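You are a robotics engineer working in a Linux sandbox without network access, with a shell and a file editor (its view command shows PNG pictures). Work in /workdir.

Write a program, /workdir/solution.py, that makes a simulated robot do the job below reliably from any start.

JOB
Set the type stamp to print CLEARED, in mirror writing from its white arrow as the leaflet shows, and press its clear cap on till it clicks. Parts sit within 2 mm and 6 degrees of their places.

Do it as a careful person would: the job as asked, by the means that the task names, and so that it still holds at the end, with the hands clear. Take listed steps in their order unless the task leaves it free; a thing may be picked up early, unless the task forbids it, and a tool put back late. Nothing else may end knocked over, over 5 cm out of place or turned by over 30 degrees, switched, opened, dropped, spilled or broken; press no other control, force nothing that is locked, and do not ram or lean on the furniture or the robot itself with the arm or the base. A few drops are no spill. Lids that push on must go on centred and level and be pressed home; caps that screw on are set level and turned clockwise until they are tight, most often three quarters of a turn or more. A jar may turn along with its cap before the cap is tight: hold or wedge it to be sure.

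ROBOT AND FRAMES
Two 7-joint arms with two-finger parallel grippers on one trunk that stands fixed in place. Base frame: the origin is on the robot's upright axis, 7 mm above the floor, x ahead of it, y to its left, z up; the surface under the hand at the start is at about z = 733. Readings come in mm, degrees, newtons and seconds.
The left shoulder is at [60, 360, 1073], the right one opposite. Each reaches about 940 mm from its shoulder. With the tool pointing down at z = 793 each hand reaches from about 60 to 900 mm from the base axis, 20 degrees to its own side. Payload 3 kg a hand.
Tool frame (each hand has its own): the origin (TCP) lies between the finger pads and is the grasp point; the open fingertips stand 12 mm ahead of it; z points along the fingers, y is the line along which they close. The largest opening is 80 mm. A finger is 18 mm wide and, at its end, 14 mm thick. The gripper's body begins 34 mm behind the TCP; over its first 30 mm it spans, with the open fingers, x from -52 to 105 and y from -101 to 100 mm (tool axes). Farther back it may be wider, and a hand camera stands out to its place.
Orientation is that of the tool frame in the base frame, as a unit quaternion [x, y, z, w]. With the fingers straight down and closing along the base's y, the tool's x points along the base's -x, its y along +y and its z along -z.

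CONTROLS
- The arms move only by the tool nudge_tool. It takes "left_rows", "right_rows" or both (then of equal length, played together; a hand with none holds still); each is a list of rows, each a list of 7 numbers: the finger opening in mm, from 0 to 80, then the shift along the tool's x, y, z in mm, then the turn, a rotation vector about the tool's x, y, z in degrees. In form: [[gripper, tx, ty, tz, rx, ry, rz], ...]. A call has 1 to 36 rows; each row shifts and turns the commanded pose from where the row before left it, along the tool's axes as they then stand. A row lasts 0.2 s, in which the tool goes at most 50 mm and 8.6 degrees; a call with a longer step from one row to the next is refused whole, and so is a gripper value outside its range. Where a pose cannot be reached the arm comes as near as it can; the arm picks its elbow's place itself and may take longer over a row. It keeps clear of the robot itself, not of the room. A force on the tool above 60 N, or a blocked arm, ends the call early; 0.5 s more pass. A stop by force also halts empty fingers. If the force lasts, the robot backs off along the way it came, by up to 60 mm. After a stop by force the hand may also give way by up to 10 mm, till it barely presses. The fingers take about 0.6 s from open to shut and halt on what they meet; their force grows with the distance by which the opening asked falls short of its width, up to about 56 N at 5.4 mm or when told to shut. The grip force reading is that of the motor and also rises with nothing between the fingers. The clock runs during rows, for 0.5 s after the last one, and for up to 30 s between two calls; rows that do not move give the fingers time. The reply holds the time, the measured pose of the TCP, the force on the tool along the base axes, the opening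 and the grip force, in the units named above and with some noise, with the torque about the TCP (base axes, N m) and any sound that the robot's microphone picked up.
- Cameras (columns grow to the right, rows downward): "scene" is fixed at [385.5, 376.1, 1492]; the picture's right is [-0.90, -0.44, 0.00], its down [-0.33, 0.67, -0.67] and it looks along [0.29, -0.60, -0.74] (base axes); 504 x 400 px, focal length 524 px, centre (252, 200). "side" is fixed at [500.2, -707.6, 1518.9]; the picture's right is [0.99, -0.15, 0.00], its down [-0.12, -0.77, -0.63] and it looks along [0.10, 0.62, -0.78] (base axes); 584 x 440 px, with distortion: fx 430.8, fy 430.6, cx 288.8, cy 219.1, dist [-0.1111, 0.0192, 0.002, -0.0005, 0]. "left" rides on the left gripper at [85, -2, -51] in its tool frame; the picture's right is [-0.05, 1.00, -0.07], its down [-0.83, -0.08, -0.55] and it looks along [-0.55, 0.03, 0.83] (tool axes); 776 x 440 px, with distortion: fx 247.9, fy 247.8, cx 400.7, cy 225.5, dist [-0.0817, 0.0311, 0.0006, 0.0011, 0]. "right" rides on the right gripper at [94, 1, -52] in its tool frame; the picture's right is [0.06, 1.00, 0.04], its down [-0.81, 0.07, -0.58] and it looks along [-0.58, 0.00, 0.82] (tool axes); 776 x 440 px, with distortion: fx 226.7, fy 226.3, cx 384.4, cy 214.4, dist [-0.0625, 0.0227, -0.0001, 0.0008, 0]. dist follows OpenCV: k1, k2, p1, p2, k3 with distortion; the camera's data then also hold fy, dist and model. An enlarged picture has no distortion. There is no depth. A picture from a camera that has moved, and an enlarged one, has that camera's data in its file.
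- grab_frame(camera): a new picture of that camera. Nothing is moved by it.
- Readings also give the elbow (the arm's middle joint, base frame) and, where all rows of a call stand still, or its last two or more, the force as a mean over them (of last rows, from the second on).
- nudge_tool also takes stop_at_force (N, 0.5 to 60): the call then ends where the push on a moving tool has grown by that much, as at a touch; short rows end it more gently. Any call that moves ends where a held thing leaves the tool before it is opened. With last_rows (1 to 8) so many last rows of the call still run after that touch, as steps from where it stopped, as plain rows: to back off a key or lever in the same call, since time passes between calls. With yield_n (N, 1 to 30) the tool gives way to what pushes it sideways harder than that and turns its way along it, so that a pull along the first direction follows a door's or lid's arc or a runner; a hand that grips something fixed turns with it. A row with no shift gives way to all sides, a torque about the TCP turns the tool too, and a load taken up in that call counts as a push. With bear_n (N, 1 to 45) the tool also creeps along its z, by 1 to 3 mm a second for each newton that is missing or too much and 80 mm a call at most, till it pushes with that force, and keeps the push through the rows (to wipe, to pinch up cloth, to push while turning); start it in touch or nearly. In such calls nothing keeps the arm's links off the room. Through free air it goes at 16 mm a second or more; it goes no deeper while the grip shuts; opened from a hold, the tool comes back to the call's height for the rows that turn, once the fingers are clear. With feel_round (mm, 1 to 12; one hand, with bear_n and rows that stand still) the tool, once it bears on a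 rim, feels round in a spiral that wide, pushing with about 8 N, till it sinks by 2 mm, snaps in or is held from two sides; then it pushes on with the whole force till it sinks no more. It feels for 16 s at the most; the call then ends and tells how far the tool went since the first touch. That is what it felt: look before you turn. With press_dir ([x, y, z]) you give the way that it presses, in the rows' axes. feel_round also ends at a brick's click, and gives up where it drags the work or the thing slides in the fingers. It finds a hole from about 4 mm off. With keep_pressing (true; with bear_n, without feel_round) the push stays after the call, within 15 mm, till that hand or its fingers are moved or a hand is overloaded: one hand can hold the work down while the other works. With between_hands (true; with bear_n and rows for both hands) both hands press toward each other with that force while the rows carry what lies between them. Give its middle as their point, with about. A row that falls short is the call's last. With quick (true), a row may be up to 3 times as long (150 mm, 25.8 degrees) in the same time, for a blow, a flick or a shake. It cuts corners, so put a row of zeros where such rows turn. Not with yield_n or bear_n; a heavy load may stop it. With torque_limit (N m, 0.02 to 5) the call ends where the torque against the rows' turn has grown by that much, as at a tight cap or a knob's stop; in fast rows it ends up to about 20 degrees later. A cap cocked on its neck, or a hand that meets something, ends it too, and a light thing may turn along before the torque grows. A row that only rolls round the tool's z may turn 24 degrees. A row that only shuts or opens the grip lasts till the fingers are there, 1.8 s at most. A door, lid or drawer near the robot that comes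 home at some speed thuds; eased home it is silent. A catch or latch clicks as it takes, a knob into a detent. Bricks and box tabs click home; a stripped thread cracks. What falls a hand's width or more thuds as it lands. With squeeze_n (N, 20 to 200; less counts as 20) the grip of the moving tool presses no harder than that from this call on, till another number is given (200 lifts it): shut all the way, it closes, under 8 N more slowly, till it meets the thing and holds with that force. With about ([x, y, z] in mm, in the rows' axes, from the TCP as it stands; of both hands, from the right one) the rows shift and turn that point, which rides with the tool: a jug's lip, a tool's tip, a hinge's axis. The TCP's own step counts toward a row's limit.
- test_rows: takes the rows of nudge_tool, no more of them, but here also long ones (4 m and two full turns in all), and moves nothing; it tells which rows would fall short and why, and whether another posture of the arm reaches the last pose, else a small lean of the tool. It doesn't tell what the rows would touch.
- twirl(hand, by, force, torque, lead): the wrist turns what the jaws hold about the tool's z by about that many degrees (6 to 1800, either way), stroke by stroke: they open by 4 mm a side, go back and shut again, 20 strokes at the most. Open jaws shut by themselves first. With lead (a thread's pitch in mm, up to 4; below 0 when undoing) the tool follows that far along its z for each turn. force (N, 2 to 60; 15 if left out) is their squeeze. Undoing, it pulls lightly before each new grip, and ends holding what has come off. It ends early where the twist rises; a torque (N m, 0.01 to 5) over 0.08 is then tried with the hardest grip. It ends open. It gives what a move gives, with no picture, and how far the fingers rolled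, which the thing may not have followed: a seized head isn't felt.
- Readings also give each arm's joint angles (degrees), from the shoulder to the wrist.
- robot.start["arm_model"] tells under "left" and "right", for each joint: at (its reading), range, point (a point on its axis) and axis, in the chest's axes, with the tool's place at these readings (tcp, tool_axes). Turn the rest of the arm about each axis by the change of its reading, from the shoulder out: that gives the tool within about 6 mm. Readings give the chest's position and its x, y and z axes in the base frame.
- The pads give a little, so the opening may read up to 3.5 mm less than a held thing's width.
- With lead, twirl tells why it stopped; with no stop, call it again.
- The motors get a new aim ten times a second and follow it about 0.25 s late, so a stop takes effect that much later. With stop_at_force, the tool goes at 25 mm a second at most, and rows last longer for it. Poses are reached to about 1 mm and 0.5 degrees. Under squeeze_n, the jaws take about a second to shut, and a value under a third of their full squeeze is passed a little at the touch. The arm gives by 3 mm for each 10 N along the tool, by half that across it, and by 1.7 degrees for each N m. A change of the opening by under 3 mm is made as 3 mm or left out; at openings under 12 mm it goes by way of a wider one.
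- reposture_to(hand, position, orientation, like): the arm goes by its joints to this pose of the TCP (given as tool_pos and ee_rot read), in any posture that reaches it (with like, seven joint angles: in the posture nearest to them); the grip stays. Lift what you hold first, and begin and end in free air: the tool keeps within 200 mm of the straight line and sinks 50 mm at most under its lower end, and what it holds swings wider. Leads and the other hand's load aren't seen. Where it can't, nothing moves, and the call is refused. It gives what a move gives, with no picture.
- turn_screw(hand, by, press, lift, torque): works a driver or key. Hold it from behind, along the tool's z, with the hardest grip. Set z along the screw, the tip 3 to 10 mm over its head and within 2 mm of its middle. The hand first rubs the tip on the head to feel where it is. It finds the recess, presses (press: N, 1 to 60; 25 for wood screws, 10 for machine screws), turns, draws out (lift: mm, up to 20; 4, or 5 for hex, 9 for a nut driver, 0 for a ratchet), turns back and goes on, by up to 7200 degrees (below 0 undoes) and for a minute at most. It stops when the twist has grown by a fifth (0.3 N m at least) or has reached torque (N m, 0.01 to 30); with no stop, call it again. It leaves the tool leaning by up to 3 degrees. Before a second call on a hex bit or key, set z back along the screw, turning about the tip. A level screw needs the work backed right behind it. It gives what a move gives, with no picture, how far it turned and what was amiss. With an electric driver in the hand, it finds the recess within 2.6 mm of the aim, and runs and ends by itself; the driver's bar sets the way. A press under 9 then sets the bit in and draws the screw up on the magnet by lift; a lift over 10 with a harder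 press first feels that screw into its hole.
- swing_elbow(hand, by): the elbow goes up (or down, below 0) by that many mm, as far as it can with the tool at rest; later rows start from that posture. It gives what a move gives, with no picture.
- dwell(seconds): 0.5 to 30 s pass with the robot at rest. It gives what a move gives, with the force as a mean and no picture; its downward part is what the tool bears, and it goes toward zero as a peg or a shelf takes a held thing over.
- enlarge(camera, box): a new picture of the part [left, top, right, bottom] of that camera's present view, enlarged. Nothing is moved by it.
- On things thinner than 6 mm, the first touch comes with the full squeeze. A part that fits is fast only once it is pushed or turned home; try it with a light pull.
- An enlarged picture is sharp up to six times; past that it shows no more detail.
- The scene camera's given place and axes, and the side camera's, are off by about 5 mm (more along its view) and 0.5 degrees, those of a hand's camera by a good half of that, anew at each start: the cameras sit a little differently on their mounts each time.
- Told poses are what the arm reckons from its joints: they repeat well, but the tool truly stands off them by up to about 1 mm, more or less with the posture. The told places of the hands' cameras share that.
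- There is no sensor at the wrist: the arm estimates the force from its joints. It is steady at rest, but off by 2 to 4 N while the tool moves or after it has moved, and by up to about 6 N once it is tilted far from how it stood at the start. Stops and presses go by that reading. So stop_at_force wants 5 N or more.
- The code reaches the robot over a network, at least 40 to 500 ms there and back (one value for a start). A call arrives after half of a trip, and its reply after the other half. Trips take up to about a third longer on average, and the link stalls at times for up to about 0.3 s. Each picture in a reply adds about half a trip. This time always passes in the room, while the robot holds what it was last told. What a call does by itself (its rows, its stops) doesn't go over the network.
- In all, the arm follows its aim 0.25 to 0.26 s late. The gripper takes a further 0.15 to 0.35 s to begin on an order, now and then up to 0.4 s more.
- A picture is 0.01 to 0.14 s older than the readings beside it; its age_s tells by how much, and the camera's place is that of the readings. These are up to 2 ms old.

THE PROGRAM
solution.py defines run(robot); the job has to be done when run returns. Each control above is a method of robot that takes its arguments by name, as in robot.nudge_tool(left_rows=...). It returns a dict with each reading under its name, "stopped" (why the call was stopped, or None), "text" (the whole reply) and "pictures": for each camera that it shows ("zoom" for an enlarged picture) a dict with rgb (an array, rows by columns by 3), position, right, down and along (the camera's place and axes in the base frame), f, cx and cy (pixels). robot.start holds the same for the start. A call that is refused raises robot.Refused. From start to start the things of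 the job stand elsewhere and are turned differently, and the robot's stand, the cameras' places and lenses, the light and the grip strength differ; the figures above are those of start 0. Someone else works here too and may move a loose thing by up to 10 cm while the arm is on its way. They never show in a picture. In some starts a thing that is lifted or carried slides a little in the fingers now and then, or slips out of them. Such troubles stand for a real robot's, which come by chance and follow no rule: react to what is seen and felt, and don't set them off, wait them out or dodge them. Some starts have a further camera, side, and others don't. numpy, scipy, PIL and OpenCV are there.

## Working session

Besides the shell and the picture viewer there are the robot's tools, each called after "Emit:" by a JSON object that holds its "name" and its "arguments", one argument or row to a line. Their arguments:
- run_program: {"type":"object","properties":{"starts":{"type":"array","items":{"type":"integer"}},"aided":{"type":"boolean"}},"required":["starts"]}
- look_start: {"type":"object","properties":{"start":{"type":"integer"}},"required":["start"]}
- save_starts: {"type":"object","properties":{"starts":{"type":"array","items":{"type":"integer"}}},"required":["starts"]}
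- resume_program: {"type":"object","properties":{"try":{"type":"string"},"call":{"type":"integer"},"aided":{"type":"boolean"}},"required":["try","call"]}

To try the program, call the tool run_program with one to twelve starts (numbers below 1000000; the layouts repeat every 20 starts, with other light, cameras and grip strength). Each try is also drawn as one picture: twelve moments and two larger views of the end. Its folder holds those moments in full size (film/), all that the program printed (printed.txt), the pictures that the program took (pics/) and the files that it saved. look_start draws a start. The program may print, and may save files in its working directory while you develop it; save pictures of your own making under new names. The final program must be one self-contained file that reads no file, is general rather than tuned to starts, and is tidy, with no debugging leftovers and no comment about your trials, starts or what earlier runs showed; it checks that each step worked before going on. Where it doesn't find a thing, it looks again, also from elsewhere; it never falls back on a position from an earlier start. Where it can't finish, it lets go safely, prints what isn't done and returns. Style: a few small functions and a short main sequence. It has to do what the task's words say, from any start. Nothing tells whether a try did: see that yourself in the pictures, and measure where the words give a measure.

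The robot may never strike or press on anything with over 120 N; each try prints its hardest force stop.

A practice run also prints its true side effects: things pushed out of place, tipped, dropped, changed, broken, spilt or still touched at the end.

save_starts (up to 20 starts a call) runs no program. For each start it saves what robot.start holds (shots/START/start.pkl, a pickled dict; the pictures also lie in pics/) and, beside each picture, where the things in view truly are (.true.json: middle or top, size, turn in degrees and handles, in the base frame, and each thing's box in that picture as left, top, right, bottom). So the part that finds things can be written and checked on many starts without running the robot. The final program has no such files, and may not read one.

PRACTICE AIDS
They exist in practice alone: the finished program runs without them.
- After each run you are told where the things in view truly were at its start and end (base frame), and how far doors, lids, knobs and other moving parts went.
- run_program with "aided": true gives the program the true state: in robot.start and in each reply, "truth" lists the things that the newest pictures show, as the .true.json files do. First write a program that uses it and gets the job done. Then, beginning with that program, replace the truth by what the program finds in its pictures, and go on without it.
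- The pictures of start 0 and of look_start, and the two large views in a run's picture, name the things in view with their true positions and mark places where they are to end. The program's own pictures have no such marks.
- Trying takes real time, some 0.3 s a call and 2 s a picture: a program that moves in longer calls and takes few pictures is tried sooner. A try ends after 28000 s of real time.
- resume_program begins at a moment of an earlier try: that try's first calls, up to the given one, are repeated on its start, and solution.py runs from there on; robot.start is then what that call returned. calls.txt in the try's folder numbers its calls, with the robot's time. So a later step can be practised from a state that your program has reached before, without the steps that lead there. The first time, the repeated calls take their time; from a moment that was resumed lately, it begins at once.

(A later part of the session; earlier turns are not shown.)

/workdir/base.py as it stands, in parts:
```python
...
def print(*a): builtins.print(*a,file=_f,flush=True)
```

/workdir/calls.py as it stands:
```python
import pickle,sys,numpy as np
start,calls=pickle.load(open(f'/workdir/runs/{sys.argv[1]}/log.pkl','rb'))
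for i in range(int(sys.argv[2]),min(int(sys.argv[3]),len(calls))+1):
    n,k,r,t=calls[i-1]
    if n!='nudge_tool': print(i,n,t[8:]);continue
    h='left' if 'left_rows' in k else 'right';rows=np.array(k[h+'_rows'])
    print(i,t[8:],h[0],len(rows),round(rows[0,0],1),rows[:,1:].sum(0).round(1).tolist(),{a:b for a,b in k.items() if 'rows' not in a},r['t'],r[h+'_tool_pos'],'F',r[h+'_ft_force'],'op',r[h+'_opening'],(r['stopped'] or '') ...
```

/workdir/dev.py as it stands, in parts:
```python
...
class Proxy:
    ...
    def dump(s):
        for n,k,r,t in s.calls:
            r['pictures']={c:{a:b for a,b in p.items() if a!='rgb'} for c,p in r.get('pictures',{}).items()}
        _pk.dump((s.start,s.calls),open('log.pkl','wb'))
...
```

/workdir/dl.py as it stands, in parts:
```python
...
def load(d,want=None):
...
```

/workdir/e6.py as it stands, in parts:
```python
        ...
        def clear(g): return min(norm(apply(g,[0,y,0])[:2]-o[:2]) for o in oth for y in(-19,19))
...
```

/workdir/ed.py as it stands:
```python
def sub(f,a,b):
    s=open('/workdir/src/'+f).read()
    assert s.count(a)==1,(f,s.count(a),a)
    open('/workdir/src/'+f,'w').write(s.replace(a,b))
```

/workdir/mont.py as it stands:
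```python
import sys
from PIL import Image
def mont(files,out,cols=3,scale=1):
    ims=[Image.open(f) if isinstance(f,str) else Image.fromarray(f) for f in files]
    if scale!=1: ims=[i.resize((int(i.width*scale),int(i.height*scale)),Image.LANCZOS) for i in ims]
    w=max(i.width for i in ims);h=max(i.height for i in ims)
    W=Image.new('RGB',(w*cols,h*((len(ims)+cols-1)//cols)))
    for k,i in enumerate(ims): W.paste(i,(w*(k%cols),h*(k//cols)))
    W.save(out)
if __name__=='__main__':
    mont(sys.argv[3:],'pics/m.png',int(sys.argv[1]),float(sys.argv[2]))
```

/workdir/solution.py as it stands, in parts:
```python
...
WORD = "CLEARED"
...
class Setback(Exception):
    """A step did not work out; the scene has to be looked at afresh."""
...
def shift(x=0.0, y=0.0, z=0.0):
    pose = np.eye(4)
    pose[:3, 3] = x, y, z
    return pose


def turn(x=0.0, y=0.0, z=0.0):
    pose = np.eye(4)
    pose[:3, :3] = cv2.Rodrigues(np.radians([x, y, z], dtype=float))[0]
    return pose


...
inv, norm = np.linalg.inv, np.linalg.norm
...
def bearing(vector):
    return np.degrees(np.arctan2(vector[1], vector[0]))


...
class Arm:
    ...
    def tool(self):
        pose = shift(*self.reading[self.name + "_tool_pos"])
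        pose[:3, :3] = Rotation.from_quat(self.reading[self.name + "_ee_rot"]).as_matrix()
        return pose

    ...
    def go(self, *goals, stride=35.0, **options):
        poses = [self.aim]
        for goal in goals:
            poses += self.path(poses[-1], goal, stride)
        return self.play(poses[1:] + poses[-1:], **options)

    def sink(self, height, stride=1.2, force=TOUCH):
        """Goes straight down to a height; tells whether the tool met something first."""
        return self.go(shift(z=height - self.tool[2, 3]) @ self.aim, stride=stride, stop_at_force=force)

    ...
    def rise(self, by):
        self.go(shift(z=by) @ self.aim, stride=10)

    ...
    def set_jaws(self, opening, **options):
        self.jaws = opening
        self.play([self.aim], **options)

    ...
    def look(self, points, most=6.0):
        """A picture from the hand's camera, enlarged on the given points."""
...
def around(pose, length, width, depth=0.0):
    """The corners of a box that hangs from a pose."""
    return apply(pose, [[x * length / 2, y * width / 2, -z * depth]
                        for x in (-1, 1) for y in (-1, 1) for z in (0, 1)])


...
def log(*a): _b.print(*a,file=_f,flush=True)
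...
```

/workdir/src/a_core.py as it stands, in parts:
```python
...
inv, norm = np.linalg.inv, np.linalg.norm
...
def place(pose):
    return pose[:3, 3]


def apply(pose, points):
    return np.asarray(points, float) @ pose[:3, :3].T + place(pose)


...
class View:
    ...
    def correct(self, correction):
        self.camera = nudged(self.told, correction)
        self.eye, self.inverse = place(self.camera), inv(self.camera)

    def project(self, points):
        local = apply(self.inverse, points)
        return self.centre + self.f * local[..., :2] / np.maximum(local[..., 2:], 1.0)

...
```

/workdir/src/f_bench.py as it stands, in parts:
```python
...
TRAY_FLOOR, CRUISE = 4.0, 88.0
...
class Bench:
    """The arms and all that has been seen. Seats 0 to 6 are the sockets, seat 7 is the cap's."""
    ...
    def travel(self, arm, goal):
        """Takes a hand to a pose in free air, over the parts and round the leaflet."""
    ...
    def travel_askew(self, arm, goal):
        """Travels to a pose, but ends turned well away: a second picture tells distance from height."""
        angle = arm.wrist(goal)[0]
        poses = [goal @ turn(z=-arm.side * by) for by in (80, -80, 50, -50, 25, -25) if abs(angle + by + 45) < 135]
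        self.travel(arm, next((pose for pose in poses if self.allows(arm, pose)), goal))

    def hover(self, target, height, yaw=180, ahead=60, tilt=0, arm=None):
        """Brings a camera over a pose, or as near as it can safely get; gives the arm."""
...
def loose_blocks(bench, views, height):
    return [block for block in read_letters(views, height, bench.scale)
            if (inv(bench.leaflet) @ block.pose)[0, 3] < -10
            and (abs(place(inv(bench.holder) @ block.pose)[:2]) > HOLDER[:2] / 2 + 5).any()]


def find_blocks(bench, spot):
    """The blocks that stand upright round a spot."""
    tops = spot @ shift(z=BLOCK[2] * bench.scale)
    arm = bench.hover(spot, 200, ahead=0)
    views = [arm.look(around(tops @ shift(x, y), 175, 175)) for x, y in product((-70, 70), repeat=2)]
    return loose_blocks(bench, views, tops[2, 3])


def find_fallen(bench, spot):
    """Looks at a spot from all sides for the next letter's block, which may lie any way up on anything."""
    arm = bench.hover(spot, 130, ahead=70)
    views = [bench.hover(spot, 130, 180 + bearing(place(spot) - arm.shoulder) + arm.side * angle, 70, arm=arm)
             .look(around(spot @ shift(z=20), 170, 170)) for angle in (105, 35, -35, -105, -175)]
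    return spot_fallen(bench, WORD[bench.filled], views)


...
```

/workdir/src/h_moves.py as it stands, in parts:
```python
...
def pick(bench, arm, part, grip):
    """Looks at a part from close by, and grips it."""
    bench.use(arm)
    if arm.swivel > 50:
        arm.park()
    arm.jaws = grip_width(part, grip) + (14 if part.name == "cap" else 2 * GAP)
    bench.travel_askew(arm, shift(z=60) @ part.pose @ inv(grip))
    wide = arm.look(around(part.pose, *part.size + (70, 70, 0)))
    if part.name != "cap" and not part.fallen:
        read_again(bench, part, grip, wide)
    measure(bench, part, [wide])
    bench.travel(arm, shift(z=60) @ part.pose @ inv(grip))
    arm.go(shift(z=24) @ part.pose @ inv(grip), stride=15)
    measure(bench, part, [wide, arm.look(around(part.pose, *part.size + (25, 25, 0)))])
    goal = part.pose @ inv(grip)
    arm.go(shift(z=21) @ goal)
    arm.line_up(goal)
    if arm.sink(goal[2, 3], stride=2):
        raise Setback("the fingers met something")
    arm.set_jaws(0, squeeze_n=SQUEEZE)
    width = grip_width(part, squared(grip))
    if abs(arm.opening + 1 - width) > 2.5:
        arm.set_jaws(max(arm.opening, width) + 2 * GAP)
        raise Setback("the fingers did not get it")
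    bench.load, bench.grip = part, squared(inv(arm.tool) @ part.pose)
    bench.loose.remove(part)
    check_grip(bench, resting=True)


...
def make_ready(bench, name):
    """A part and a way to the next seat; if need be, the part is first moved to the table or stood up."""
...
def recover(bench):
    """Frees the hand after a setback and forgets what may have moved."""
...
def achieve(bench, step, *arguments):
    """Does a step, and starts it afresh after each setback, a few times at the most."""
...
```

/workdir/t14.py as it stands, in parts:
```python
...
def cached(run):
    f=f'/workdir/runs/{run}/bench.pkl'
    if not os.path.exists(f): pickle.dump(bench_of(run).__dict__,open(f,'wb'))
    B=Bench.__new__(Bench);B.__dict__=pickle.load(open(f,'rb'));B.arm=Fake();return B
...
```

```bash
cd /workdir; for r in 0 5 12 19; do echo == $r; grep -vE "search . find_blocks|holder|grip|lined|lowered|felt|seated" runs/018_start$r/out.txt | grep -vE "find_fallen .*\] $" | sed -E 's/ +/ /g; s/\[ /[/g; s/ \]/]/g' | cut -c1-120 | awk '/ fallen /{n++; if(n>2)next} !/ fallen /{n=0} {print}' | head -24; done
```

```text
== 0
 direct C right -1 lean 0 call 36
 measure 0.96 [0.05 0.09 0.] [0. 0. 4.7] true [0.7 -0. 1.] 0 t0
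 measure 1.00 [-0.24 -0.78 0.92] [0. 0. 0.61] true [1. 0.8 0.] -0 t0
DROP letter c block 0.8 [([700.0, -84.0, 742.0], -45.0, 90)] table 732
SETBACK set_letter test drop call 55
 fallen 0.40 0.41 [703.73 -82.63 18.04] [0.34 0.3 0.89]
 fallen 0.40 0.40 [703.72 -82.64 18.04] [0.34 0.3 0.89]
 search C find_fallen [643.43 21.54 732.19] C
 clutter [0.02 0.05 0.02 0.14 0.02 0.03 0.03 0.02 0.02 0.02]
 relay C right lean 0 [455.7 -150.97 751.39] -157.27146905216574 call 146
 measure 0.57 [0.09 -2.51 0.] [0. 0. -1.13] true [0.4 -1.1 -5.7] -87 t90
 measure 0.55 [0.68 -0.2 -1.14] [0. 0. 3.22] true [-0.3 -0.9 -4.5] -90 t90
SETBACK set_letter it is no longer where it was seen call 151
 fallen 0.47 0.38 [703.34 -82.19 15.98] [0.49 0.55 0.68]
 fallen 0.46 0.32 [702.18 -83.45 16.06] [-0.42 -0.72 0.55]
 search C find_fallen [643.43 21.54 732.19] C
 clutter [0.02 0.04 0.02 0.14 0.02 0.02 0.02 0.03 0.02 0.02]
 relay C right lean 0 [455.7 -150.97 749.7] -174.95828284253972 call 225
 measure 0.67 [-2.42 -1.91 0.] [0. 0. -0.25] true [2.7 0.1 -3.3] -90 t90
 measure 1.00 [1.5 -0.36 -3.39] [0. 0. 0.28] true [1.2 0.4 0.1] -90 t90
 fallen 0.49 0.31 [451.27 -150.56 20.85] [0.8 -0. 0.61]
 fallen 0.47 0.36 [450.59 -150.58 16.56] [-0.75 -0.1 0.65]
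SETBACK set_letter it was not found call 396
 EXTRA 417 {'right hand out of reach, approached as far as the arm can': 'row 9 (row 9: joint 4 at its end (1 is at the 
== 5
 clutter [0.04 0.04 0.04 0.05 0.04 0.04 0.04 0.03 0.04 0.04]
 relay C right lean 0 [510.78 -108.03 755.8] 148.0 call 38
 measure 0.90 [-0.23 -0.05 0.] [0. 0. -2.] true [1.2 0.7 1.2] -0 t0
 measure 0.93 [1.32 0.32 1.39] [0. 0. -1.63] true [-0.2 0.3 -0.2] 2 t0
 direct C right -1 lean 0 call 58
 measure 0.93 [0.14 -0.24 0.] [0. 0. -3.14] true [-0.2 1.9 1.2] -1 t0
 measure 0.86 [-0.2 1.42 1.59] [0. 0. -1.05] true [0. 0.4 -0.4] 0 t0
DROP letter c block 0.3 [([620.0, -46.0, 740.0], -59.0, 90)] table 731
SETBACK set_letter test drop call 73
 fallen 0.85 0.57 [625.99 -56.46 8.58] [0.52 -0.86 0.03]
 fallen 0.85 0.57 [625.99 -56.46 8.59] [0.52 -0.86 0.03]
SETBACK set_letter it was not found call 230
 fallen 0.80 0.60 [625.76 -56.29 7.88] [0.52 -0.86 0.03]
 search C find_fallen [680.76 -110.11 731.38] C
 clutter [0.04 0.04 0.04 0.04 0.04 0.04 0.04 0.04 0.04 0.04]
 relay C right lean 0 [510.78 -108.03 746.38] -138.93378783534604 call 334
 measure 0.93 [0.39 1.13 0.] [0. 0. -1.05] true [0.1 -0.7 0.6] 1 t90
 measure 1.00 [0.11 -0.59 0.8] [0. 0. 0.49] true [-0.1 -0.2 -0.2] 0 t90
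 fallen 0.67 0.68 [502.37 -100.88 -4.34] [-0.72 -0.69 -0.08]
 search C find_fallen [508.46 -298.02 731.38] C
 relay C right lean 22 [489.67 -113.39 748.86] -135.64004703038592 call 510
 measure 0.61 [-0.19 -0.11 0.] [0. 0. 6.72] true [12.4 9.8 10.3] -10 t90
 measure 0.31 [-0.19 0.41 -0.57] [0. 0. 0.21] true [12.6 9.3 10.9] 119 t90
SETBACK set_letter it is no longer where it was seen call 515
== 12
 direct C left -1 lean 0 call 36
 measure 0.93 [0.11 -0.14 0.] [0. 0. -3.31] true [0.1 0.9 0.8] -1 t0
 measure 0.93 [-0.01 0.15 0.3] [0. 0. 0.32] true [0.1 0.7 0.4] -1 t0
DROP letter c block 0.55 [([596.0, 173.0, 754.0], -121.0, 90)] table 746
SETBACK set_letter test drop call 54
 fallen 0.58 0.84 [685.26 36.48 19.02] [-0.53 0.85 -0.02]
 search C find_fallen [632.8 126.2 834.2] C
 clutter [0.03 0.03 0.03 0.14 0.03 0.02 0.03 0.03 0.03 0.04]
SETBACK set_letter neither hand can get at it call 78
 fallen 0.93 0.73 [592.34 162.99 6.07] [-0.45 -0.89 -0.03]
 search C find_fallen [480.6 60.8 946.1] C
 clutter [0.02 0.02 0.03 0.15 0.03 0.02 0.02 0.03 0.03 0.04]
 relay C right lean 0 [489.58 61.38 760.79] -117.01753068485587 call 102
 measure 0.91 [1.18 -0.9 0.] [0. 0. 1.53] true [-0.2 -0.4 0.1] -6 t90
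 measure 0.97 [-0.82 -0.48 0.61] [0. 0. -1.46] true [0.6 0.1 -0.5] -4 t90
 fallen 0.33 0.45 [528.34 60.07 39.89] [0.57 -0.81 0.1]
SETBACK set_letter it was not found call 274
 direct C right -1 lean 0 call 280
SETBACK set_letter it is no longer where it was seen call 284
 fallen 1.00 0.76 [484.25 52.31 5.63] [-0.46 -0.89 -0.04]
 search C find_fallen [471.4 34.6 833.9] C
 relay C right lean 22 [475.81 35.91 761.91] -117.25640891215583 call 301
 measure 0.93 [0.08 0.5 0.] [0. 0. 0.35] true [-0.7 -0.3 0.5] -1 t90
 measure 0.90 [0.23 -0.83 1.27] [0. 0. 1.43] true [-0.9 0.6 -0.8] -3 t90
== 19
 direct C right -1 lean 0 call 35
 measure 0.95 [0.17 0.11 0.] [0. 0. 1.12] true [-0.4 -0.3 0.6] 1 t0
 measure 0.92 [-0.14 -0.5 0.63] [0. 0. 0.13] true [-0.3 0.3 0.] 1 t0
DROP letter c block 1.0 [([723.0, -176.0, 739.0], -15.0, 90)] table 729
SETBACK set_letter test drop call 51
 fallen 0.77 0.71 [719.48 -187.88 10.38] [-0.25 -0.97 -0.01]
 search C find_fallen [690.75 -229.62 729.31] C
 clutter [0.03 0.02 0.03 0.06 0.02 0.03 0.03 0.03 0.05 0.03]
 relay C right lean 0 [507.29 -52.58 748.09] -124.3925629597456 call 178
 measure 0.86 [0.09 0.43 0.] [0. 0. 0.23] true [-0.4 0. -1.2] 89 t90
 measure 0.68 [-0.3 -0.08 -0.47] [0. 0. 0.03] true [-0.1 0.1 -0.7] 89 t90
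SETBACK set_letter the fingers met something call 186
 fallen 0.82 0.72 [719.55 -187.83 10.02] [-0.24 -0.97 -0.03]
 search C find_fallen [690.75 -229.62 729.31] C
 clutter [0.04 0.03 0.03 0.06 0.02 0.03 0.03 0.03 0.06 0.03]
 relay C right lean 0 [507.29 -52.58 748.5] -123.5681005730789 call 297
 measure 0.86 [0.3 -0.31 0.] [0. 0. -0.17] true [-0.6 0.9 -1.3] 89 t90
 measure 0.93 [-0.48 0.73 -0.57] [0. 0. 0.7] true [-0.1 0.1 -0.7] 88 t90
 fallen 0.70 0.63 [501.38 -61.47 9.78] [-0.55 -0.84 0.01]
 search C find_fallen [521.21 -242.07 729.31] C
 relay C right lean 22 [491.53 -76.51 746.54] -123.2224971115785 call 471
 measure 0.91 [0.65 0.16 0.] [0. 0. -0.71] true [-1. -0.4 -0.1] 91 t90
 measure 1.00 [-0.63 0.03 0.02] [0. 0. 0.74] true [-0.4 -0.4 -0.1] 90 t90
 direct C right -1 lean 0 call 489
```

```bash
cd /workdir && cat > t15.py <<'E'
from t14 import *
def sets(run):
    B=cached(run);V=load(run,lambda t,n:'find_fallen' in t);out=[];seen=set()
    for i in range(0,len(V),5):
        W=V[i:i+5];T=[t for v in W for t in v.truth or [] if 'block' in t['name'] and t['tilt']>10]
        if not T: continue
        t=T[0];c=np.array(t['centre'],float)
        for v in W: v.correct(B.corr[v.arm])
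        spot=np.mean([place(v.tool) for v in W],0)
        key=(tuple(t['centre']),tuple(np.round(spot[:2]/15)))
        if key in seen or norm(spot[:2]-c[:2])>130: continue
        seen.add(key);out.append((run,B,W,t,norm(spot[:2]-c[:2])))
    return out
def crop(v,c,r=32,n=200,im=None):
    p=v.project(c);k=r*v.f/apply(v.inverse,c)[2]
    M=np.float32([[n/2/k,0,n/2-p[0]*n/2/k],[0,n/2/k,n/2-p[1]*n/2/k]])
    return cv2.warpAffine(v.rgb.astype(np.uint8) if im is None else im,M,(n,n),flags=cv2.INTER_CUBIC)
if __name__=='__main__':
    S=[s for r in (0,5,12,19) for s in sets(f'018_start{r}')]
    pickle.dump([(run,[v.n for v in W],t,d) for run,B,W,t,d in S],open('fallen.pkl','wb'))
    best={}
    for s in S:
        k=(s[0],tuple(s[3]['centre']))
        if k not in best or s[4]<best[k][4]: best[k]=s
    ims=[]
    for run,B,W,t,d in best.values():
        print(run,W[0].n,t['name'],t['centre'],t['tilt'],round(d),[round(v.f/norm(v.eye-t['centre']),1) for v in W])
        ims+=[crop(v,np.array(t['centre'],float),n=150) for v in W]
    mont(ims,'pics/m.png',10);print(len(S))
    mont([v.rgb.astype(np.uint8) for v in list(best.values())[1][2]],'pics/m2.png',3,.6)
E
python3 t15.py
```

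```text
018_start0 160 letter c block [700.0, -84.0, 742.0] 90 5 [np.float64(2.5), np.float64(2.5), np.float64(2.4), np.float64(2.3), np.float64(2.4)]
018_start0 247 letter c block [456.0, -150.0, 742.0] 90 0 [np.float64(2.4), np.float64(2.5), np.float64(2.4), np.float64(2.3), np.float64(2.4)]
018_start5 148 letter c block [620.0, -46.0, 740.0] 90 88 [np.float64(1.8), np.float64(2.0), np.float64(1.9), np.float64(1.8), np.float64(1.8)]
018_start5 360 letter c block [511.0, -108.0, 740.0] 90 2 [np.float64(2.1), np.float64(2.0), np.float64(2.1), np.float64(2.1), np.float64(2.1)]
018_start12 68 letter c block [596.0, 173.0, 754.0] 90 62 [np.float64(2.1), np.float64(2.3), np.float64(2.2), np.float64(2.1), np.float64(2.1)]
018_start12 126 letter c block [490.0, 63.0, 754.0] 90 1 [np.float64(2.0), np.float64(2.2), np.float64(2.1), np.float64(2.0), np.float64(2.0)]
018_start12 377 letter l block [650.0, 250.0, 758.0] 90 22 [np.float64(2.3), np.float64(2.3), np.float64(2.2), np.float64(2.3), np.float64(2.3)]
018_start19 195 letter c block [723.0, -176.0, 739.0] 90 3 [np.float64(1.9), np.float64(1.8), np.float64(1.7), np.float64(1.8), np.float64(1.9)]
018_start19 323 letter c block [508.0, -51.0, 739.0] 90 0 [np.float64(1.8), np.float64(1.9), np.float64(1.8), np.float64(1.7), np.float64(1.8)]
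018_start19 545 letter l block [759.0, -48.0, 737.0] 90 68 [np.float64(1.7), np.float64(1.6), np.float64(1.6), np.float64(1.6), np.float64(1.7)]
22
```

View /workdir/pics/m.png

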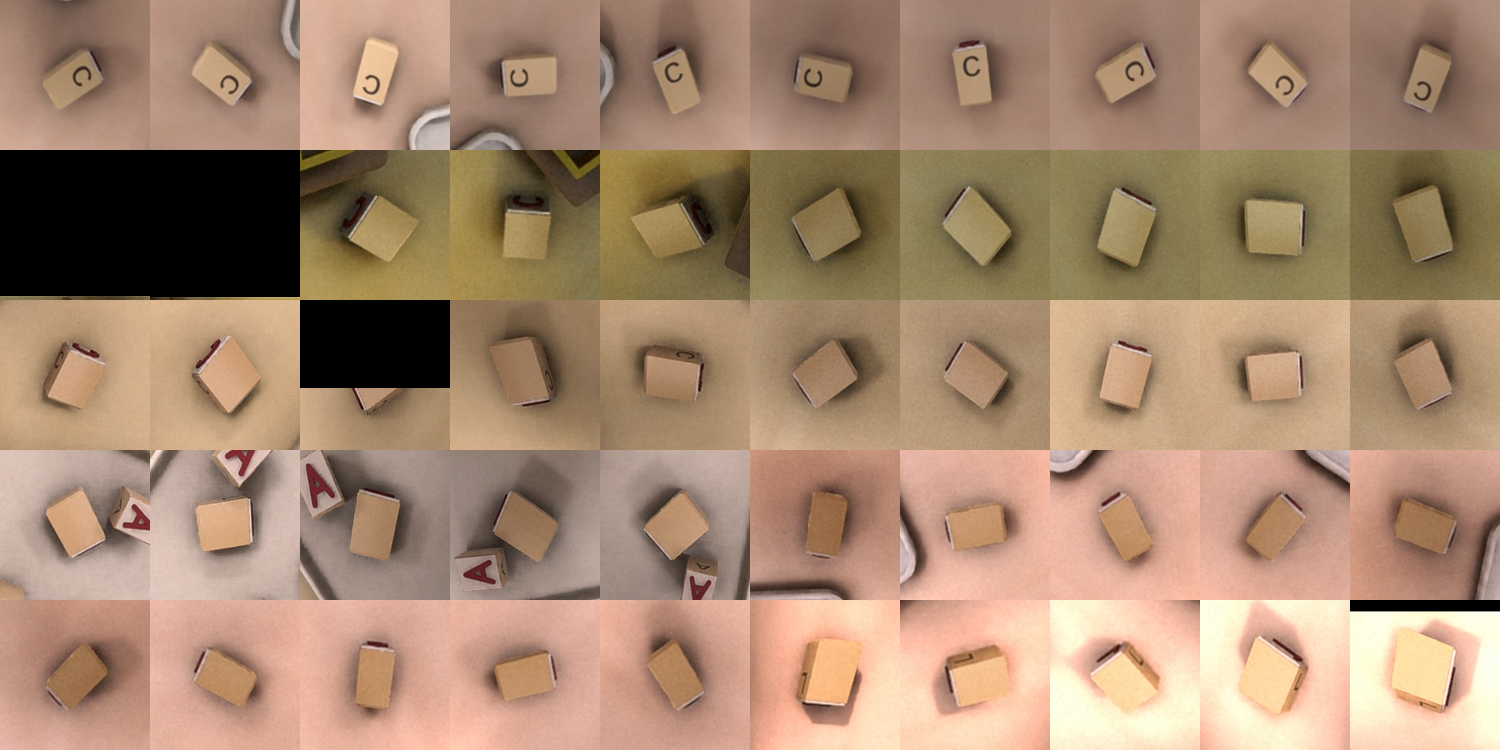

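View /workdir/pics/m2.png

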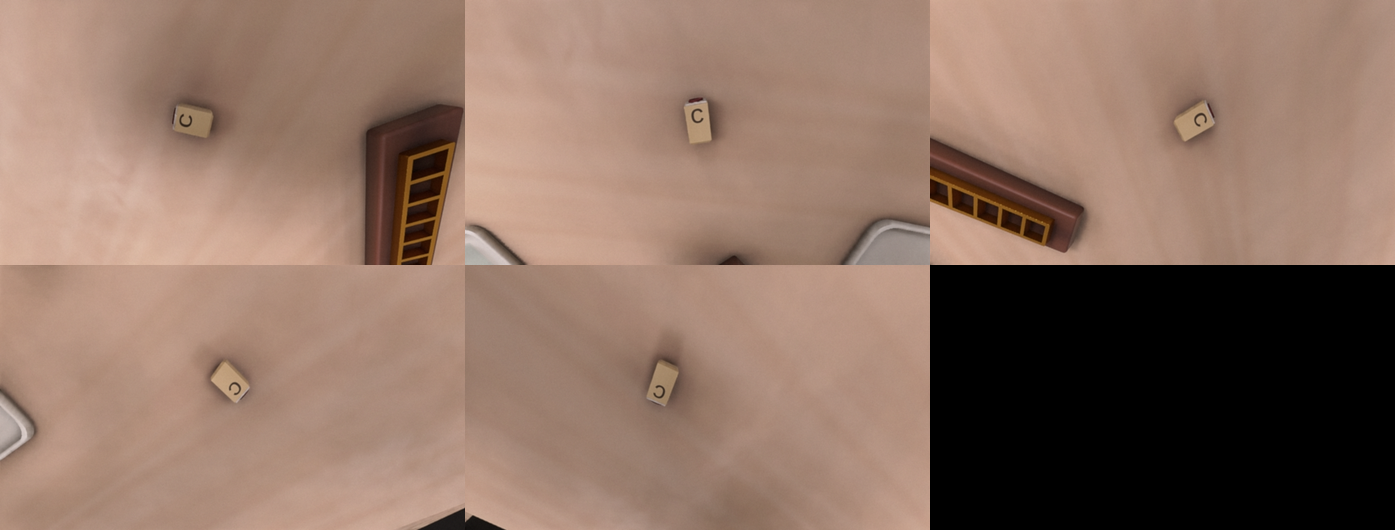

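```bash
cd /workdir && python3 calls.py 018_start19 182 187 "letter c" | cut -c1-260; python3 calls.py 018_start19 474 486 "letter c" | cut -c30-250;  python3 calls.py 018_start12 280 284 "letter c" | cut -c30-250; grep -h EXTRA runs/018*/out.txt | cut -c1-250 | head -3
```

```text
182 achieve>set_letter>bring>bring>make_ready>pick>go>play r 4 28.6 [0.0, -0.0, 36.0, 0.0, 0.0, -0.0] {} 335.0 [722.8, -175.9, 773.6] F [0.3, 1.7, -0.7] op 29.0  [([723.0, -176.0, 739.0], -15.0, 90)]
183 enlarge achieve>set_letter>bring>bring>make_ready>pick>look
184 achieve>set_letter>bring>bring>make_ready>pick>go>play r 2 28.6 [-0.1, -0.3, 3.5, 0.0, 0.0, -0.0] {} 336.6 [722.5, -176.0, 770.9] F [-0.6, 0.6, 0.1] op 29.0  [([723.0, -176.0, 739.0], -15.0, 90)]
185 achieve>set_letter>bring>bring>make_ready>pick>line_up>play r 1 28.6 [0.3, 0.0, 1.0, 0.0, 0.1, 0.1] {} 337.5 [722.8, -175.9, 769.8] F [-1.2, 0.3, -0.7] op 29.0  [([723.0, -176.0, 739.0], -15.0, 90)]
186 achieve>set_letter>bring>bring>make_ready>pick>sink>go>play r 12 28.6 [-0.0, 0.0, 20.1, -0.0, -0.0, 0.0] {'stop_at_force': 7.0} 340.8 [723.0, -175.5, 752.5] F [0.0, 1.1, 0.6] op 29.0 row 12 (right hand): the force on the tool changed by as much as [([723.0
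187 achieve>recover>play r 5 28.6 [0.0, -0.0, 0.0, 0.0, -0.0, 0.0] {} 342.6 [723.0, -175.5, 752.5] F [0.1, 1.0, 0.6] op 29.0  [([723.0, -176.0, 739.0], -15.0, 90)]
bring>make_ready>pick>travel>go>play r 16 18.5 [1.6, 1.0, -0.0, 3.8, -3.2, -79.2] {} 881.0 [503.3, -58.3, 810.5] F [-1.6, 1.9, -0.8] op 20.0  [([508.0, -51.0, 739.0], -33.0, 90)]
bring>make_ready>pick>go>play r 4 18.5 [13.5, -0.0, 33.4, 0.0, 0.0, -0.0] {} 882.6 [503.0, -58.6, 773.7] F [-1.0, 2.1, 0.5] op 20.0  [([508.0, -51.0, 739.0], -33.0, 90)]
r>bring>bring>make_ready>pick>look
bring>make_ready>pick>go>play r 2 18.5 [0.5, -0.1, 3.0, -0.3, 0.0, -0.7] {} 884.1 [503.9, -58.5, 770.8] F [0.3, 1.5, -1.6] op 20.0  [([508.0, -51.0, 739.0], -33.0, 90)]
bring>make_ready>pick>sink>go>play r 12 18.5 [8.1, -0.0, 20.1, 0.0, 0.0, -0.0] {'stop_at_force': 7.0} 887.3 [504.0, -57.5, 749.9] F [-0.1, 1.6, -1.0] op 20.0  [([508.0, -51.0, 739.0], -33.0, 90)]
bring>make_ready>pick>set_jaws>play r 1 0.0 [-0.0, -0.0, -0.0, 0.0, 0.0, 0.0] {'squeeze_n': 40.0} 888.7 [504.1, -57.5, 750.0] F [0.0, 1.6, -1.0] op 13.0  [([508.0, -51.0, 739.0], -33.0, 90)]
bring>make_ready>put_down>travel>go>play r 17 0.0 [-4.6, 0.1, -55.6, -0.1, 72.0, 0.3] {} 892.8 [491.1, -77.1, 814.5] F [0.6, 0.5, -2.0] op 13.0  [([487.0, -84.0, 804.0], -34.0, 18)]
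bring>make_ready>put_down>sink>go>play r 14 0.0 [-38.6, -0.0, 32.6, -0.0, -0.0, 0.0] {'stop_at_force': 7.0} 896.4 [491.2, -77.2, 762.9] F [1.2, 2.0, 0.5] op 13.0  [([487.0, -84.0, 753.0], -34.0, 18)]
bring>make_ready>put_down>sink>go>play r 14 0.0 [-11.4, -0.0, 9.6, -0.0, -0.0, 0.0] {'stop_at_force': 7.0} 899.2 [492.0, -76.5, 754.6] F [-0.3, 1.8, 0.1] op 13.0 row 11 (right hand): the force on the tool changed by as mu
bring>make_ready>put_down>let_go>set_jaws>play r 1 20.0 [0.0, 0.0, 0.0, -0.0, -0.0, 0.0] {} 900.6 [492.0, -76.5, 754.6] F [-0.2, 1.4, -0.2] op 20.0  [([490.0, -80.0, 742.0], -34.0, 0)]
bring>make_ready>put_down>let_go>rise>go>play r 8 20.0 [45.7, 0.2, -38.9, -0.0, -0.0, -0.0] {} 902.9 [491.8, -77.2, 814.9] F [0.1, 0.9, -2.9] op 20.0  [([490.0, -80.0, 742.0], -34.0, 0)]
bring>make_ready>locate>find_blocks>hover>travel>go>play r 16 20.0 [51.2, 0.4, -98.6, -22.8, -49.7, 49.8] {} 906.9 [491.0, -75.8, 929.3] F [0.6, 1.6, -1.3] op 20.0  [([490.0, -80.0, 742.0], -34.0, 0)]
r>bring>bring>make_ready>locate>find_blocks>look
r>bring>bring>make_ready>locate>find_blocks>look
bring>pick>park>go>play r 9 23.6 [54.4, -274.6, -73.8, 0.0, -0.0, -0.0] {} 475.2 [380.3, -430.1, 1019.6] F [-0.4, -0.5, 1.1] op 23.7  [([490.0, 63.0, 754.0], -118.0, 90)]
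letter>bring>bring>pick>park
bring>pick>travel_askew>travel>go>play r 16 21.7 [-31.6, 470.8, 185.5, 0.0, 0.1, 16.0] {} 481.1 [471.4, 34.6, 833.9] F [0.2, -1.8, 1.1] op 20.7  [([490.0, 63.0, 754.0], -118.0, 90)]
r>bring>bring>pick>look
  EXTRA 417 {'right hand out of reach, approached as far as the arm can': 'row 9 (row 9: joint 4 at its end (1 is at the shoulder); short by 9.0 mm and 7.0 degrees)'}
  EXTRA 593 {'right hand out of reach, approached as far as the arm can': 'row 9 (row 9: joint 4 at its end (1 is at the shoulder); short by 9.0 mm and 7.0 degrees)'}
```

```bash
cd /workdir && python3 - <<'E'
from ed import sub
sub('f_bench.py','''    arm = bench.hover(spot, 130, ahead=70)
    views = [bench.hover(spot, 130, 180 + bearing(place(spot) - arm.shoulder) + arm.side * angle, 70, arm=arm)
             .look(around(spot @ shift(z=20), 170, 170)) for angle in (105, 35, -35, -105, -175)]
    return spot_fallen(bench, WORD[bench.filled], views)
''','''    arm, views = bench.hover(spot, 130), []
    arm.jaws = 80.0
    for angle in (90, 25, -40, -105, -170):
        yaw = 180 + bearing(place(spot) - arm.shoulder) + arm.side * angle
        bench.hover(spot, 100, yaw, -75, arm=arm)
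        views.append(arm.look(around(spot @ turn(z=yaw) @ shift(15, 0, 15), 200, 170)))
    return spot_fallen(bench, WORD[bench.filled], views)
''')
sub('h_moves.py','''    if arm.sink(goal[2, 3], stride=2):
        raise Setback("the fingers met something")
''','''    if arm.sink(goal[2, 3], stride=2):
        arm.rise(1.5)
    if arm.tool[2, 3] > goal[2, 3] + 5:
        raise Setback("the fingers met something")
''')
E
cat > drop2.py <<'E'

# practice harness: collects pictures of fallen blocks
def _run(robot):
    global spot_fallen
    spot_fallen=lambda *a:[]
    bench=Bench(robot)
    for arm in bench.arms: achieve(bench,take_bearings,arm)
    rng=np.random.default_rng(int(abs(bench.holder[0,3])*1000)%100000)
    for k,(name,t) in enumerate(zip('CLARD',(1,1,rng.choice([.05,.2]),rng.choice([.4,.6,.8]),1))):
      try:
        bench.loose=[];bench.haunts=[]
        part,arm,grip,seat=make_ready(bench,name);pick(bench,arm,part,grip)
        goal=bench.holder@shift(z=rng.choice([45,45,25]) if t==1 else 45)@bench.seat((0,3,0,0,6)[k])@inv(bench.grip)
        goal[:2,3]=t*place(goal)[:2]+(1-t)*place(arm.tool)[:2]
        if t==1 and k!=1: bench.travel_askew(arm,goal)
        else: goal=shift(*rng.normal(0,3,2))@goal@turn(rng.uniform(-12,12),rng.uniform(0,20));bench.travel(arm,goal)
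        arm.jaws=arm.opening+5;arm.go(goal);arm.set_jaws(0)
        spot=shift(*place(arm.tool)[:2],bench.table+TRAY_FLOOR)
        find_blocks(bench,spot);find_fallen(bench,spot)
        n=f'letter {name.lower()} block'
        T=[x for c in PROXY.calls[-16:] for x in c[2].get('truth') or [] if x['name']==n]
        log('DROP',name,t,len(PROXY.calls),[(np.subtract(x['centre'],place(spot)).round(),x['tilt']) for x in T[-1:]])
      except Setback as e: log('SETBACK',e);recover(bench)
E
./build.sh; cat drop2.py >> solution.py
```

```text
1315 solution.py
```

Emit:
{"name": "run_program", "arguments": {
  "starts": [2,7,8,13,34],
  "aided": true
}}

```text
start 2: the program ran to its end; ended at 407 s after 209 calls; force stops 0; side effects: none; picture: runs/019_start2/film.png
truly, at the start (base frame, mm): stamp holder middle [717.0, -43.0, 755.0], turned 19.0 degrees; letter c block middle [632.0, 167.0, 756.0], turned 122.0 degrees; letter l block middle [712.0, 156.0, 756.0], turned -110.0 degrees; letter e block middle [716.0, 256.0, 756.0], turned 36.0 degrees; letter a block middle [625.0, 244.0, 756.0], turned -166.0 degrees; letter r block middle [676.0, 158.0, 756.0], turned -89.0 degrees; letter e block middle [614.0, 210.0, 756.0], turned 152.0 degrees; letter d block middle [651.0, 197.0, 756.0], turned -58.0 degrees; stamp cap middle [752.0, -234.0, 759.0], turned -99.0 degrees; letter p block middle [671.0, 234.0, 756.0], turned -86.0 degrees; letter b block middle [717.0, 190.0, 756.0], turned -92.0 degrees; type tray middle [672.0, 189.0, 746.0], turned -89.0 degrees; cap tray middle [755.0, -225.0, 746.0], turned -87.0 degrees; type stamp leaflet middle [940.0, 113.0, 873.0], turned -85.0 degrees
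truly, at the end (base frame, mm): stamp holder middle [717.0, -43.0, 755.0], turned 19.0 degrees; letter c block middle [761.0, 18.0, 749.0], turned 17.0 degrees; letter l block middle [646.0, -1.0, 747.0], turned 53.0 degrees; letter e block middle [716.0, 256.0, 756.0], turned 36.0 degrees; letter a block middle [648.0, 222.0, 751.0], turned -80.0 degrees; letter r block middle [666.0, 147.0, 751.0], turned 95.0 degrees; letter e block middle [605.0, 203.0, 756.0], turned 151.0 degrees; letter d block middle [698.0, -48.0, 776.0], turned -96.0 degrees; stamp cap middle [752.0, -234.0, 759.0], turned -99.0 degrees; cap tray middle [755.0, -225.0, 746.0], turned -87.0 degrees; letter b block middle [717.0, 190.0, 756.0], turned -92.0 degrees; type tray middle [672.0, 189.0, 746.0], turned -89.0 degrees; type stamp leaflet middle [940.0, 113.0, 873.0], turned -85.0 degrees; letter p block middle [671.0, 234.0, 756.0], turned -86.0 degrees

start 7: the program ran to its end; ended at 303 s after 209 calls; force stops 0; side effects: none; picture: runs/019_start7/film.png
truly, at the start (base frame, mm): stamp holder middle [683.0, -17.0, 754.0], turned 43.0 degrees; letter c block middle [586.0, 197.0, 755.0], turned -41.0 degrees; letter l block middle [566.0, 232.0, 755.0], turned 91.0 degrees; letter e block middle [633.0, 200.0, 755.0], turned 112.0 degrees; letter a block middle [644.0, 143.0, 755.0], turned -53.0 degrees; letter r block middle [700.0, 159.0, 755.0], turned 6.0 degrees; letter e block middle [579.0, 141.0, 755.0], turned 124.0 degrees; letter d block middle [666.0, 231.0, 755.0], turned -124.0 degrees; stamp cap middle [747.0, -191.0, 757.0], turned 115.0 degrees; letter p block middle [625.0, 230.0, 755.0], turned -74.0 degrees; cap tray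 middle [739.0, -194.0, 745.0], turned -61.0 degrees; letter b block middle [683.0, 193.0, 755.0], turned -80.0 degrees; type tray middle [636.0, 182.0, 745.0], turned -77.0 degrees
truly, at the end (base frame, mm): stamp holder middle [683.0, -17.0, 754.0], turned 43.0 degrees; letter c block middle [721.0, 16.0, 780.0], turned -25.0 degrees; letter l block middle [654.0, -123.0, 748.0], turned -30.0 degrees; letter e block middle [633.0, 200.0, 755.0], turned 112.0 degrees; letter a block middle [686.0, 88.0, 748.0], turned 96.0 degrees; letter r block middle [688.0, 42.0, 746.0], turned 26.0 degrees; letter e block middle [579.0, 141.0, 755.0], turned 124.0 degrees; letter d block middle [652.0, -43.0, 777.0], turned -23.0 degrees; stamp cap middle [747.0, -191.0, 757.0], turned 115.0 degrees; cap tray middle [739.0, -194.0, 745.0], turned -61.0 degrees; type stamp leaflet middle [914.0, 85.0, 872.0], turned -69.0 degrees; type tray middle [636.0, 182.0, 745.0], turned -77.0 degrees; letter b block middle [683.0, 193.0, 755.0], turned -80.0 degrees; letter p block middle [625.0, 230.0, 755.0], turned -74.0 degrees

start 8: the program ran to its end; ended at 326 s after 191 calls; force stops 0; side effects: none; picture: runs/019_start8/film.png
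truly, at the start (base frame, mm): stamp holder middle [636.0, -2.0, 752.0], turned -179.0 degrees; letter c block middle [589.0, 214.0, 754.0], turned 19.0 degrees; letter l block middle [615.0, 172.0, 754.0], turned -129.0 degrees; letter e block middle [610.0, 263.0, 754.0], turned -13.0 degrees; letter a block middle [657.0, 150.0, 754.0], turned -44.0 degrees; letter r block middle [634.0, 212.0, 754.0], turned -97.0 degrees; letter e block middle [687.0, 178.0, 754.0], turned 166.0 degrees; letter d block middle [708.0, 254.0, 754.0], turned -99.0 degrees; stamp cap middle [663.0, -137.0, 756.0], turned -89.0 degrees; cap tray middle [679.0, -141.0, 743.0], turned -80.0 degrees; letter p block middle [650.0, 255.0, 754.0], turned -77.0 degrees; type tray middle [657.0, 212.0, 744.0], turned -80.0 degrees; letter b block middle [701.0, 219.0, 754.0], turned -83.0 degrees; type stamp leaflet middle [892.0, 114.0, 870.0], turned -85.0 degrees
truly, at the end (base frame, mm): stamp holder middle [636.0, -2.0, 753.0], turned -179.0 degrees; letter c block middle [593.0, 32.0, 745.0], turned -171.0 degrees; letter l block middle [657.0, 85.0, 745.0], turned 74.0 degrees; letter e block middle [610.0, 263.0, 754.0], turned -13.0 degrees; letter a block middle [663.0, 170.0, 749.0], turned 63.0 degrees; letter r block middle [630.0, 101.0, 745.0], turned -167.0 degrees; letter e block middle [689.0, 181.0, 754.0], turned 163.0 degrees; letter d block middle [679.0, 265.0, 754.0], turned -99.0 degrees; stamp cap middle [663.0, -137.0, 756.0], turned -89.0 degrees; cap tray middle [679.0, -141.0, 743.0], turned -80.0 degrees; type tray middle [657.0, 212.0, 744.0], turned -80.0 degrees; letter p block middle [650.0, 256.0, 754.0], turned -77.0 degrees; letter b block middle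 [701.0, 219.0, 754.0], turned -83.0 degrees; type stamp leaflet middle [892.0, 114.0, 870.0], turned -85.0 degrees
relay D

start 13: the program ran to its end; ended at 484 s after 241 calls; force stops 0; side effects: none; picture: runs/019_start13/film.png
truly, at the start (base frame, mm): stamp holder middle [566.0, 54.0, 754.0], turned 146.0 degrees; letter c block middle [599.0, 248.0, 755.0], turned 145.0 degrees; letter l block middle [648.0, 192.0, 755.0], turned 13.0 degrees; letter e block middle [548.0, 306.0, 755.0], turned -78.0 degrees; letter a block middle [551.0, 249.0, 755.0], turned -16.0 degrees; letter r block middle [603.0, 180.0, 755.0], turned 25.0 degrees; letter e block middle [537.0, 194.0, 755.0], turned -79.0 degrees; letter d block middle [669.0, 254.0, 755.0], turned 115.0 degrees; stamp cap middle [555.0, -146.0, 758.0], turned 105.0 degrees; cap tray middle [566.0, -129.0, 744.0], turned -88.0 degrees; type stamp leaflet middle [807.0, -6.0, 871.0], turned -93.0 degrees; letter p block middle [610.0, 279.0, 755.0], turned -97.0 degrees; letter b block middle [648.0, 226.0, 755.0], turned -103.0 degrees; type tray middle [603.0, 234.0, 744.0], turned -100.0 degrees
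truly, at the end (base frame, mm): stamp holder middle [566.0, 54.0, 754.0], turned 146.0 degrees; letter c block middle [522.0, 83.0, 781.0], turned -144.0 degrees; letter l block middle [565.0, 54.0, 779.0], turned -148.0 degrees; letter e block middle [548.0, 306.0, 755.0], turned -78.0 degrees; letter a block middle [650.0, 250.0, 752.0], turned -162.0 degrees; letter r block middle [603.0, 127.0, 751.0], turned 24.0 degrees; letter e block middle [537.0, 194.0, 755.0], turned -79.0 degrees; letter d block middle [669.0, 254.0, 755.0], turned 115.0 degrees; stamp cap middle [555.0, -146.0, 758.0], turned 105.0 degrees; cap tray middle [566.0, -129.0, 744.0], turned -88.0 degrees; type tray middle [603.0, 234.0, 744.0], turned -100.0 degrees; letter b block middle [648.0, 226.0, 755.0], turned -103.0 degrees; letter p block middle [611.0, 280.0, 755.0], turned -87.0 degrees; type stamp leaflet middle [807.0, -6.0, 871.0], turned -93.0 degrees
relay C; relay L; relay D

start 34: the program ran to its end; ended at 406 s after 213 calls; force stops 0; side effects: none; picture: runs/019_start34/film.png
truly, at the start (base frame, mm): stamp holder middle [615.0, -99.0, 749.0], turned 156.0 degrees; letter c block middle [666.0, 168.0, 751.0], turned 151.0 degrees; letter l block middle [571.0, 171.0, 751.0], turned 2.0 degrees; letter e block middle [601.0, 101.0, 751.0], turned 107.0 degrees; letter a block middle [654.0, 51.0, 751.0], turned 67.0 degrees; letter r block middle [625.0, 66.0, 751.0], turned 130.0 degrees; letter e block middle [577.0, 57.0, 751.0], turned 44.0 degrees; letter d block middle [588.0, 129.0, 751.0], turned -100.0 degrees; stamp cap middle [654.0, -331.0, 753.0], turned -106.0 degrees; letter p block middle [627.0, 161.0, 751.0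], turned -92.0 degrees; type tray middle [623.0, 116.0, 741.0], turned -95.0 degrees; letter b block middle [667.0, 112.0, 751.0], turned -98.0 degrees; cap tray middle [674.0, -329.0, 741.0], turned -103.0 degrees; type stamp leaflet middle [863.0, -36.0, 868.0], turned -91.0 degrees
truly, at the end (base frame, mm): stamp holder middle [615.0, -99.0, 749.0], turned 156.0 degrees; letter c block middle [568.0, -81.0, 776.0], turned -128.0 degrees; letter l block middle [748.0, -22.0, 742.0], turned -61.0 degrees; letter e block middle [601.0, 101.0, 751.0], turned 107.0 degrees; letter a block middle [504.0, 60.0, 744.0], turned -49.0 degrees; letter r block middle [655.0, 71.0, 751.0], turned 129.0 degrees; letter e block middle [577.0, 57.0, 751.0], turned 44.0 degrees; letter d block middle [663.0, -120.0, 774.0], turned -124.0 degrees; stamp cap middle [654.0, -331.0, 753.0], turned -106.0 degrees; type stamp leaflet middle [863.0, -36.0, 868.0], turned -91.0 degrees; letter b block middle [667.0, 112.0, 751.0], turned -98.0 degrees; type tray middle [623.0, 116.0, 741.0], turned -95.0 degrees; cap tray middle [674.0, -329.0, 741.0], turned -103.0 degrees; letter p block middle [627.0, 161.0, 751.0], turned -92.0 degrees
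relay A
```

```bash
cd /workdir; grep -hE "DROP|SETB" runs/019*/out.txt | sed 's/array//; s/  */ /g' | paste - - - | cut -c1-200
```

```text
DROP C 1 82 [(([-1., 0., 39.]), 0)]	DROP L 1 139 [(([ 4., 2., 37.]), 55)]	DROP A 0.2 177 [(([110., 36., 10.]), 90)]
DROP R 0.6 213 [(([55., 4., 9.]), 180)]	SETBACK the fingers met something	DROP C 1 65 [(([ 3., 47., 5.]), 90)]
DROP L 1 103 [(([-66., 50., 3.]), 90)]	DROP A 0.05 136 [(([ 10., -13., 7.]), 90)]	DROP R 0.8 171 [(([-77., 133., 7.]), 90)]
DROP D 1 209 [(([31., 13., 32.]), 121)]	DROP C 1 66 [(([-1., -2., 36.]), 0)]	DROP L 1 99 [(([127., 79., 2.]), 90)]
DROP A 0.05 160 [(([ 52., 159., 4.]), 90)]	SETBACK it is no longer where it was seen	DROP D 1 213 [(([ 0., 1., 34.]), 64)]
DROP C 1 69 [(([ 0., -1., 38.]), 0)]	DROP L 1 103 [(([ -28., -113., 6.]), 90)]	DROP A 0.05 137 [(([ 35., -52., 6.]), 90)]
DROP R 0.4 175 [(([-18., -64., 4.]), 90)]	DROP D 1 209 [(([ 7., 10., 35.]), 90)]	DROP C 1 66 [(([ 7., 36., 3.]), 90)]
DROP L 1 104 [(([24., 85., 3.]), 90)]	DROP A 0.05 137 [(([ 9., 33., 7.]), 90)]	DROP R 0.8 170 [(([42., 59., 3.]), 90)]
SETBACK it is no longer where it was seen		
```

```bash
cd /workdir && nproc && cat > t16.py <<'E'
import os
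os.environ['OMP_NUM_THREADS']='1';os.environ['OPENBLAS_NUM_THREADS']='1'
from t15 import *
import dl,time
from multiprocessing import Pool
cv2.setNumThreads(1)
LOG=[]
dl.log=lambda *a:LOG.append(' '.join(map(str,a)))
CASES=[(d.split('/')[-2],l.split()[1],int(l.split()[3])) for d in sorted(glob.glob('/workdir/runs/019*/out.txt')) for l in open(d) if l.startswith('DROP')]
def case(i):
    run,name,n=CASES[i];B=cached(run)
    V=load(run,lambda t,k:n-17<k<=n and ('find_fallen' in t or 'find_blocks' in t))
    for v in V: v.correct(B.corr[v.arm])
    t=[t for v in V for t in v.truth or [] if t['name']==f'letter {name.lower()} block'][-1]
    B.arm.opening=80;B.loose=loose_blocks(B,V[:4],B.table+4+24*B.scale)
    return B,name,V[:4],V[4:],t
def test(i):
    B,name,top,ring,t=case(i);LOG.clear();t0=time.time()
    f=spot_fallen(B,name,ring)
    e=(apply(f[0].pose,[0,0,-f[0].size[2]/2])-t['centre']).round(1) if f else None
    tl=np.degrees(np.arccos(f[0].face[2,2])).round() if f else ''
    return f"{i} {CASES[i][0][9:]} {name} tilt {t['tilt']} {tl} err {e} {time.time()-t0:.0f}s "+' | '.join(l[10:19] for l in LOG[:4])
if __name__=='__main__':
    for r in {c[0] for c in CASES}: cached(r)
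    ids=[int(a) for a in sys.argv[1:]] or range(len(CASES))
    with Pool(os.cpu_count()) as p: print('\n'.join(p.map(test,ids,1)))
E
timeout 570 python3 t16.py; python3 - <<'E'
from t16 import *
ims=[]
for i in range(len(CASES)):
    B,name,top,ring,t=case(i);c=np.array(t['centre'],float)
    v=min(top,key=lambda v:norm((v.project(c)-[388,220])/[388,220],np.inf))
    row=[crop(w,c,26,88) for w in [v]+ring];cv2.putText(row[0],str(i),(1,13),0,.5,(0,0,255),2);ims+=row
mont(ims,'pics/m.png',18)
E
```

```text
2
0 13 C tilt 0  err None 10s 0.56 0.29 | 0.56 0.32 | 0.54 0.32 | 0.54 0.29
1 13 L tilt 55  err None 9s 0.94 0.46 | 0.94 0.45 | 0.94 0.47 | 0.94 0.46
2 13 A tilt 90 88.0 err [ 1.1 -1.1  0.2] 3s 0.90 0.60
3 13 R tilt 180  err None 6s 0.57 0.41 | 0.50 0.52 | 0.49 0.47 | 0.45 0.50
4 2 C tilt 90 90.0 err [0.6 0.1 0. ] 3s 0.95 0.77
5 2 L tilt 90 90.0 err [-1.3 -0.2  0.5] 6s 0.97 0.78
6 2 A tilt 90 90.0 err [-0.9  0.1  0. ] 5s 0.97 0.75
7 2 R tilt 90 93.0 err [  87.  -172.7    0.7] 4s 0.58 0.53 | 0.57 0.84
8 2 D tilt 121 48.0 err [-13.2   6.4 -30.7] 8s 0.57 0.57 | 0.54 0.46 | 0.52 0.53 | 0.52 0.57
9 34 C tilt 0 104.0 err [ 69.  -22.6 -25.7] 5s 0.72 0.56 | 0.70 0.55 | 0.67 0.78
10 34 L tilt 90  err None 7s 0.79 0.50 | 0.67 0.56 | 0.63 0.60 | 0.63 0.25
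11 34 A tilt 90 81.0 err [ 115.1 -126.2    5.8] 1s 0.76 1.00
12 34 D tilt 64 22.0 err [-15.    3.1 -43.1] 6s 0.84 0.38 | 0.84 0.38 | 0.84 0.38 | 0.84 0.62
13 7 C tilt 0 1.0 err [ 0.1 -0.1  0.1] 10s 0.67 0.35 | 0.62 0.48 | 0.61 0.44 | 0.61 0.46
14 7 L tilt 90 29.0 err [ 69.1 153.1  -1.9] 3s 0.65 0.73
15 7 A tilt 90 90.0 err [ 0.3  0.5 -0.2] 5s 0.98 0.68
16 7 R tilt 90 90.0 err [ 1.3  0.6 -0.5] 3s 0.86 0.72
17 7 D tilt 90 90.0 err [ 0.4  0.3 -0.5] 4s 1.00 0.86
18 8 C tilt 90 90.0 err [ 0.3 -1.4  0.3] 3s 0.78 0.70
19 8 L tilt 90 89.0 err [ 0.4 -1.5  0.4] 5s 0.94 0.40 | 0.72 0.65
20 8 A tilt 90 90.0 err [ 0.3 -0.9  0.6] 5s 0.82 0.68
21 8 R tilt 90  err None 8s 0.90 0.44 | 0.90 0.44 | 0.90 0.56 | 0.90 0.45
```

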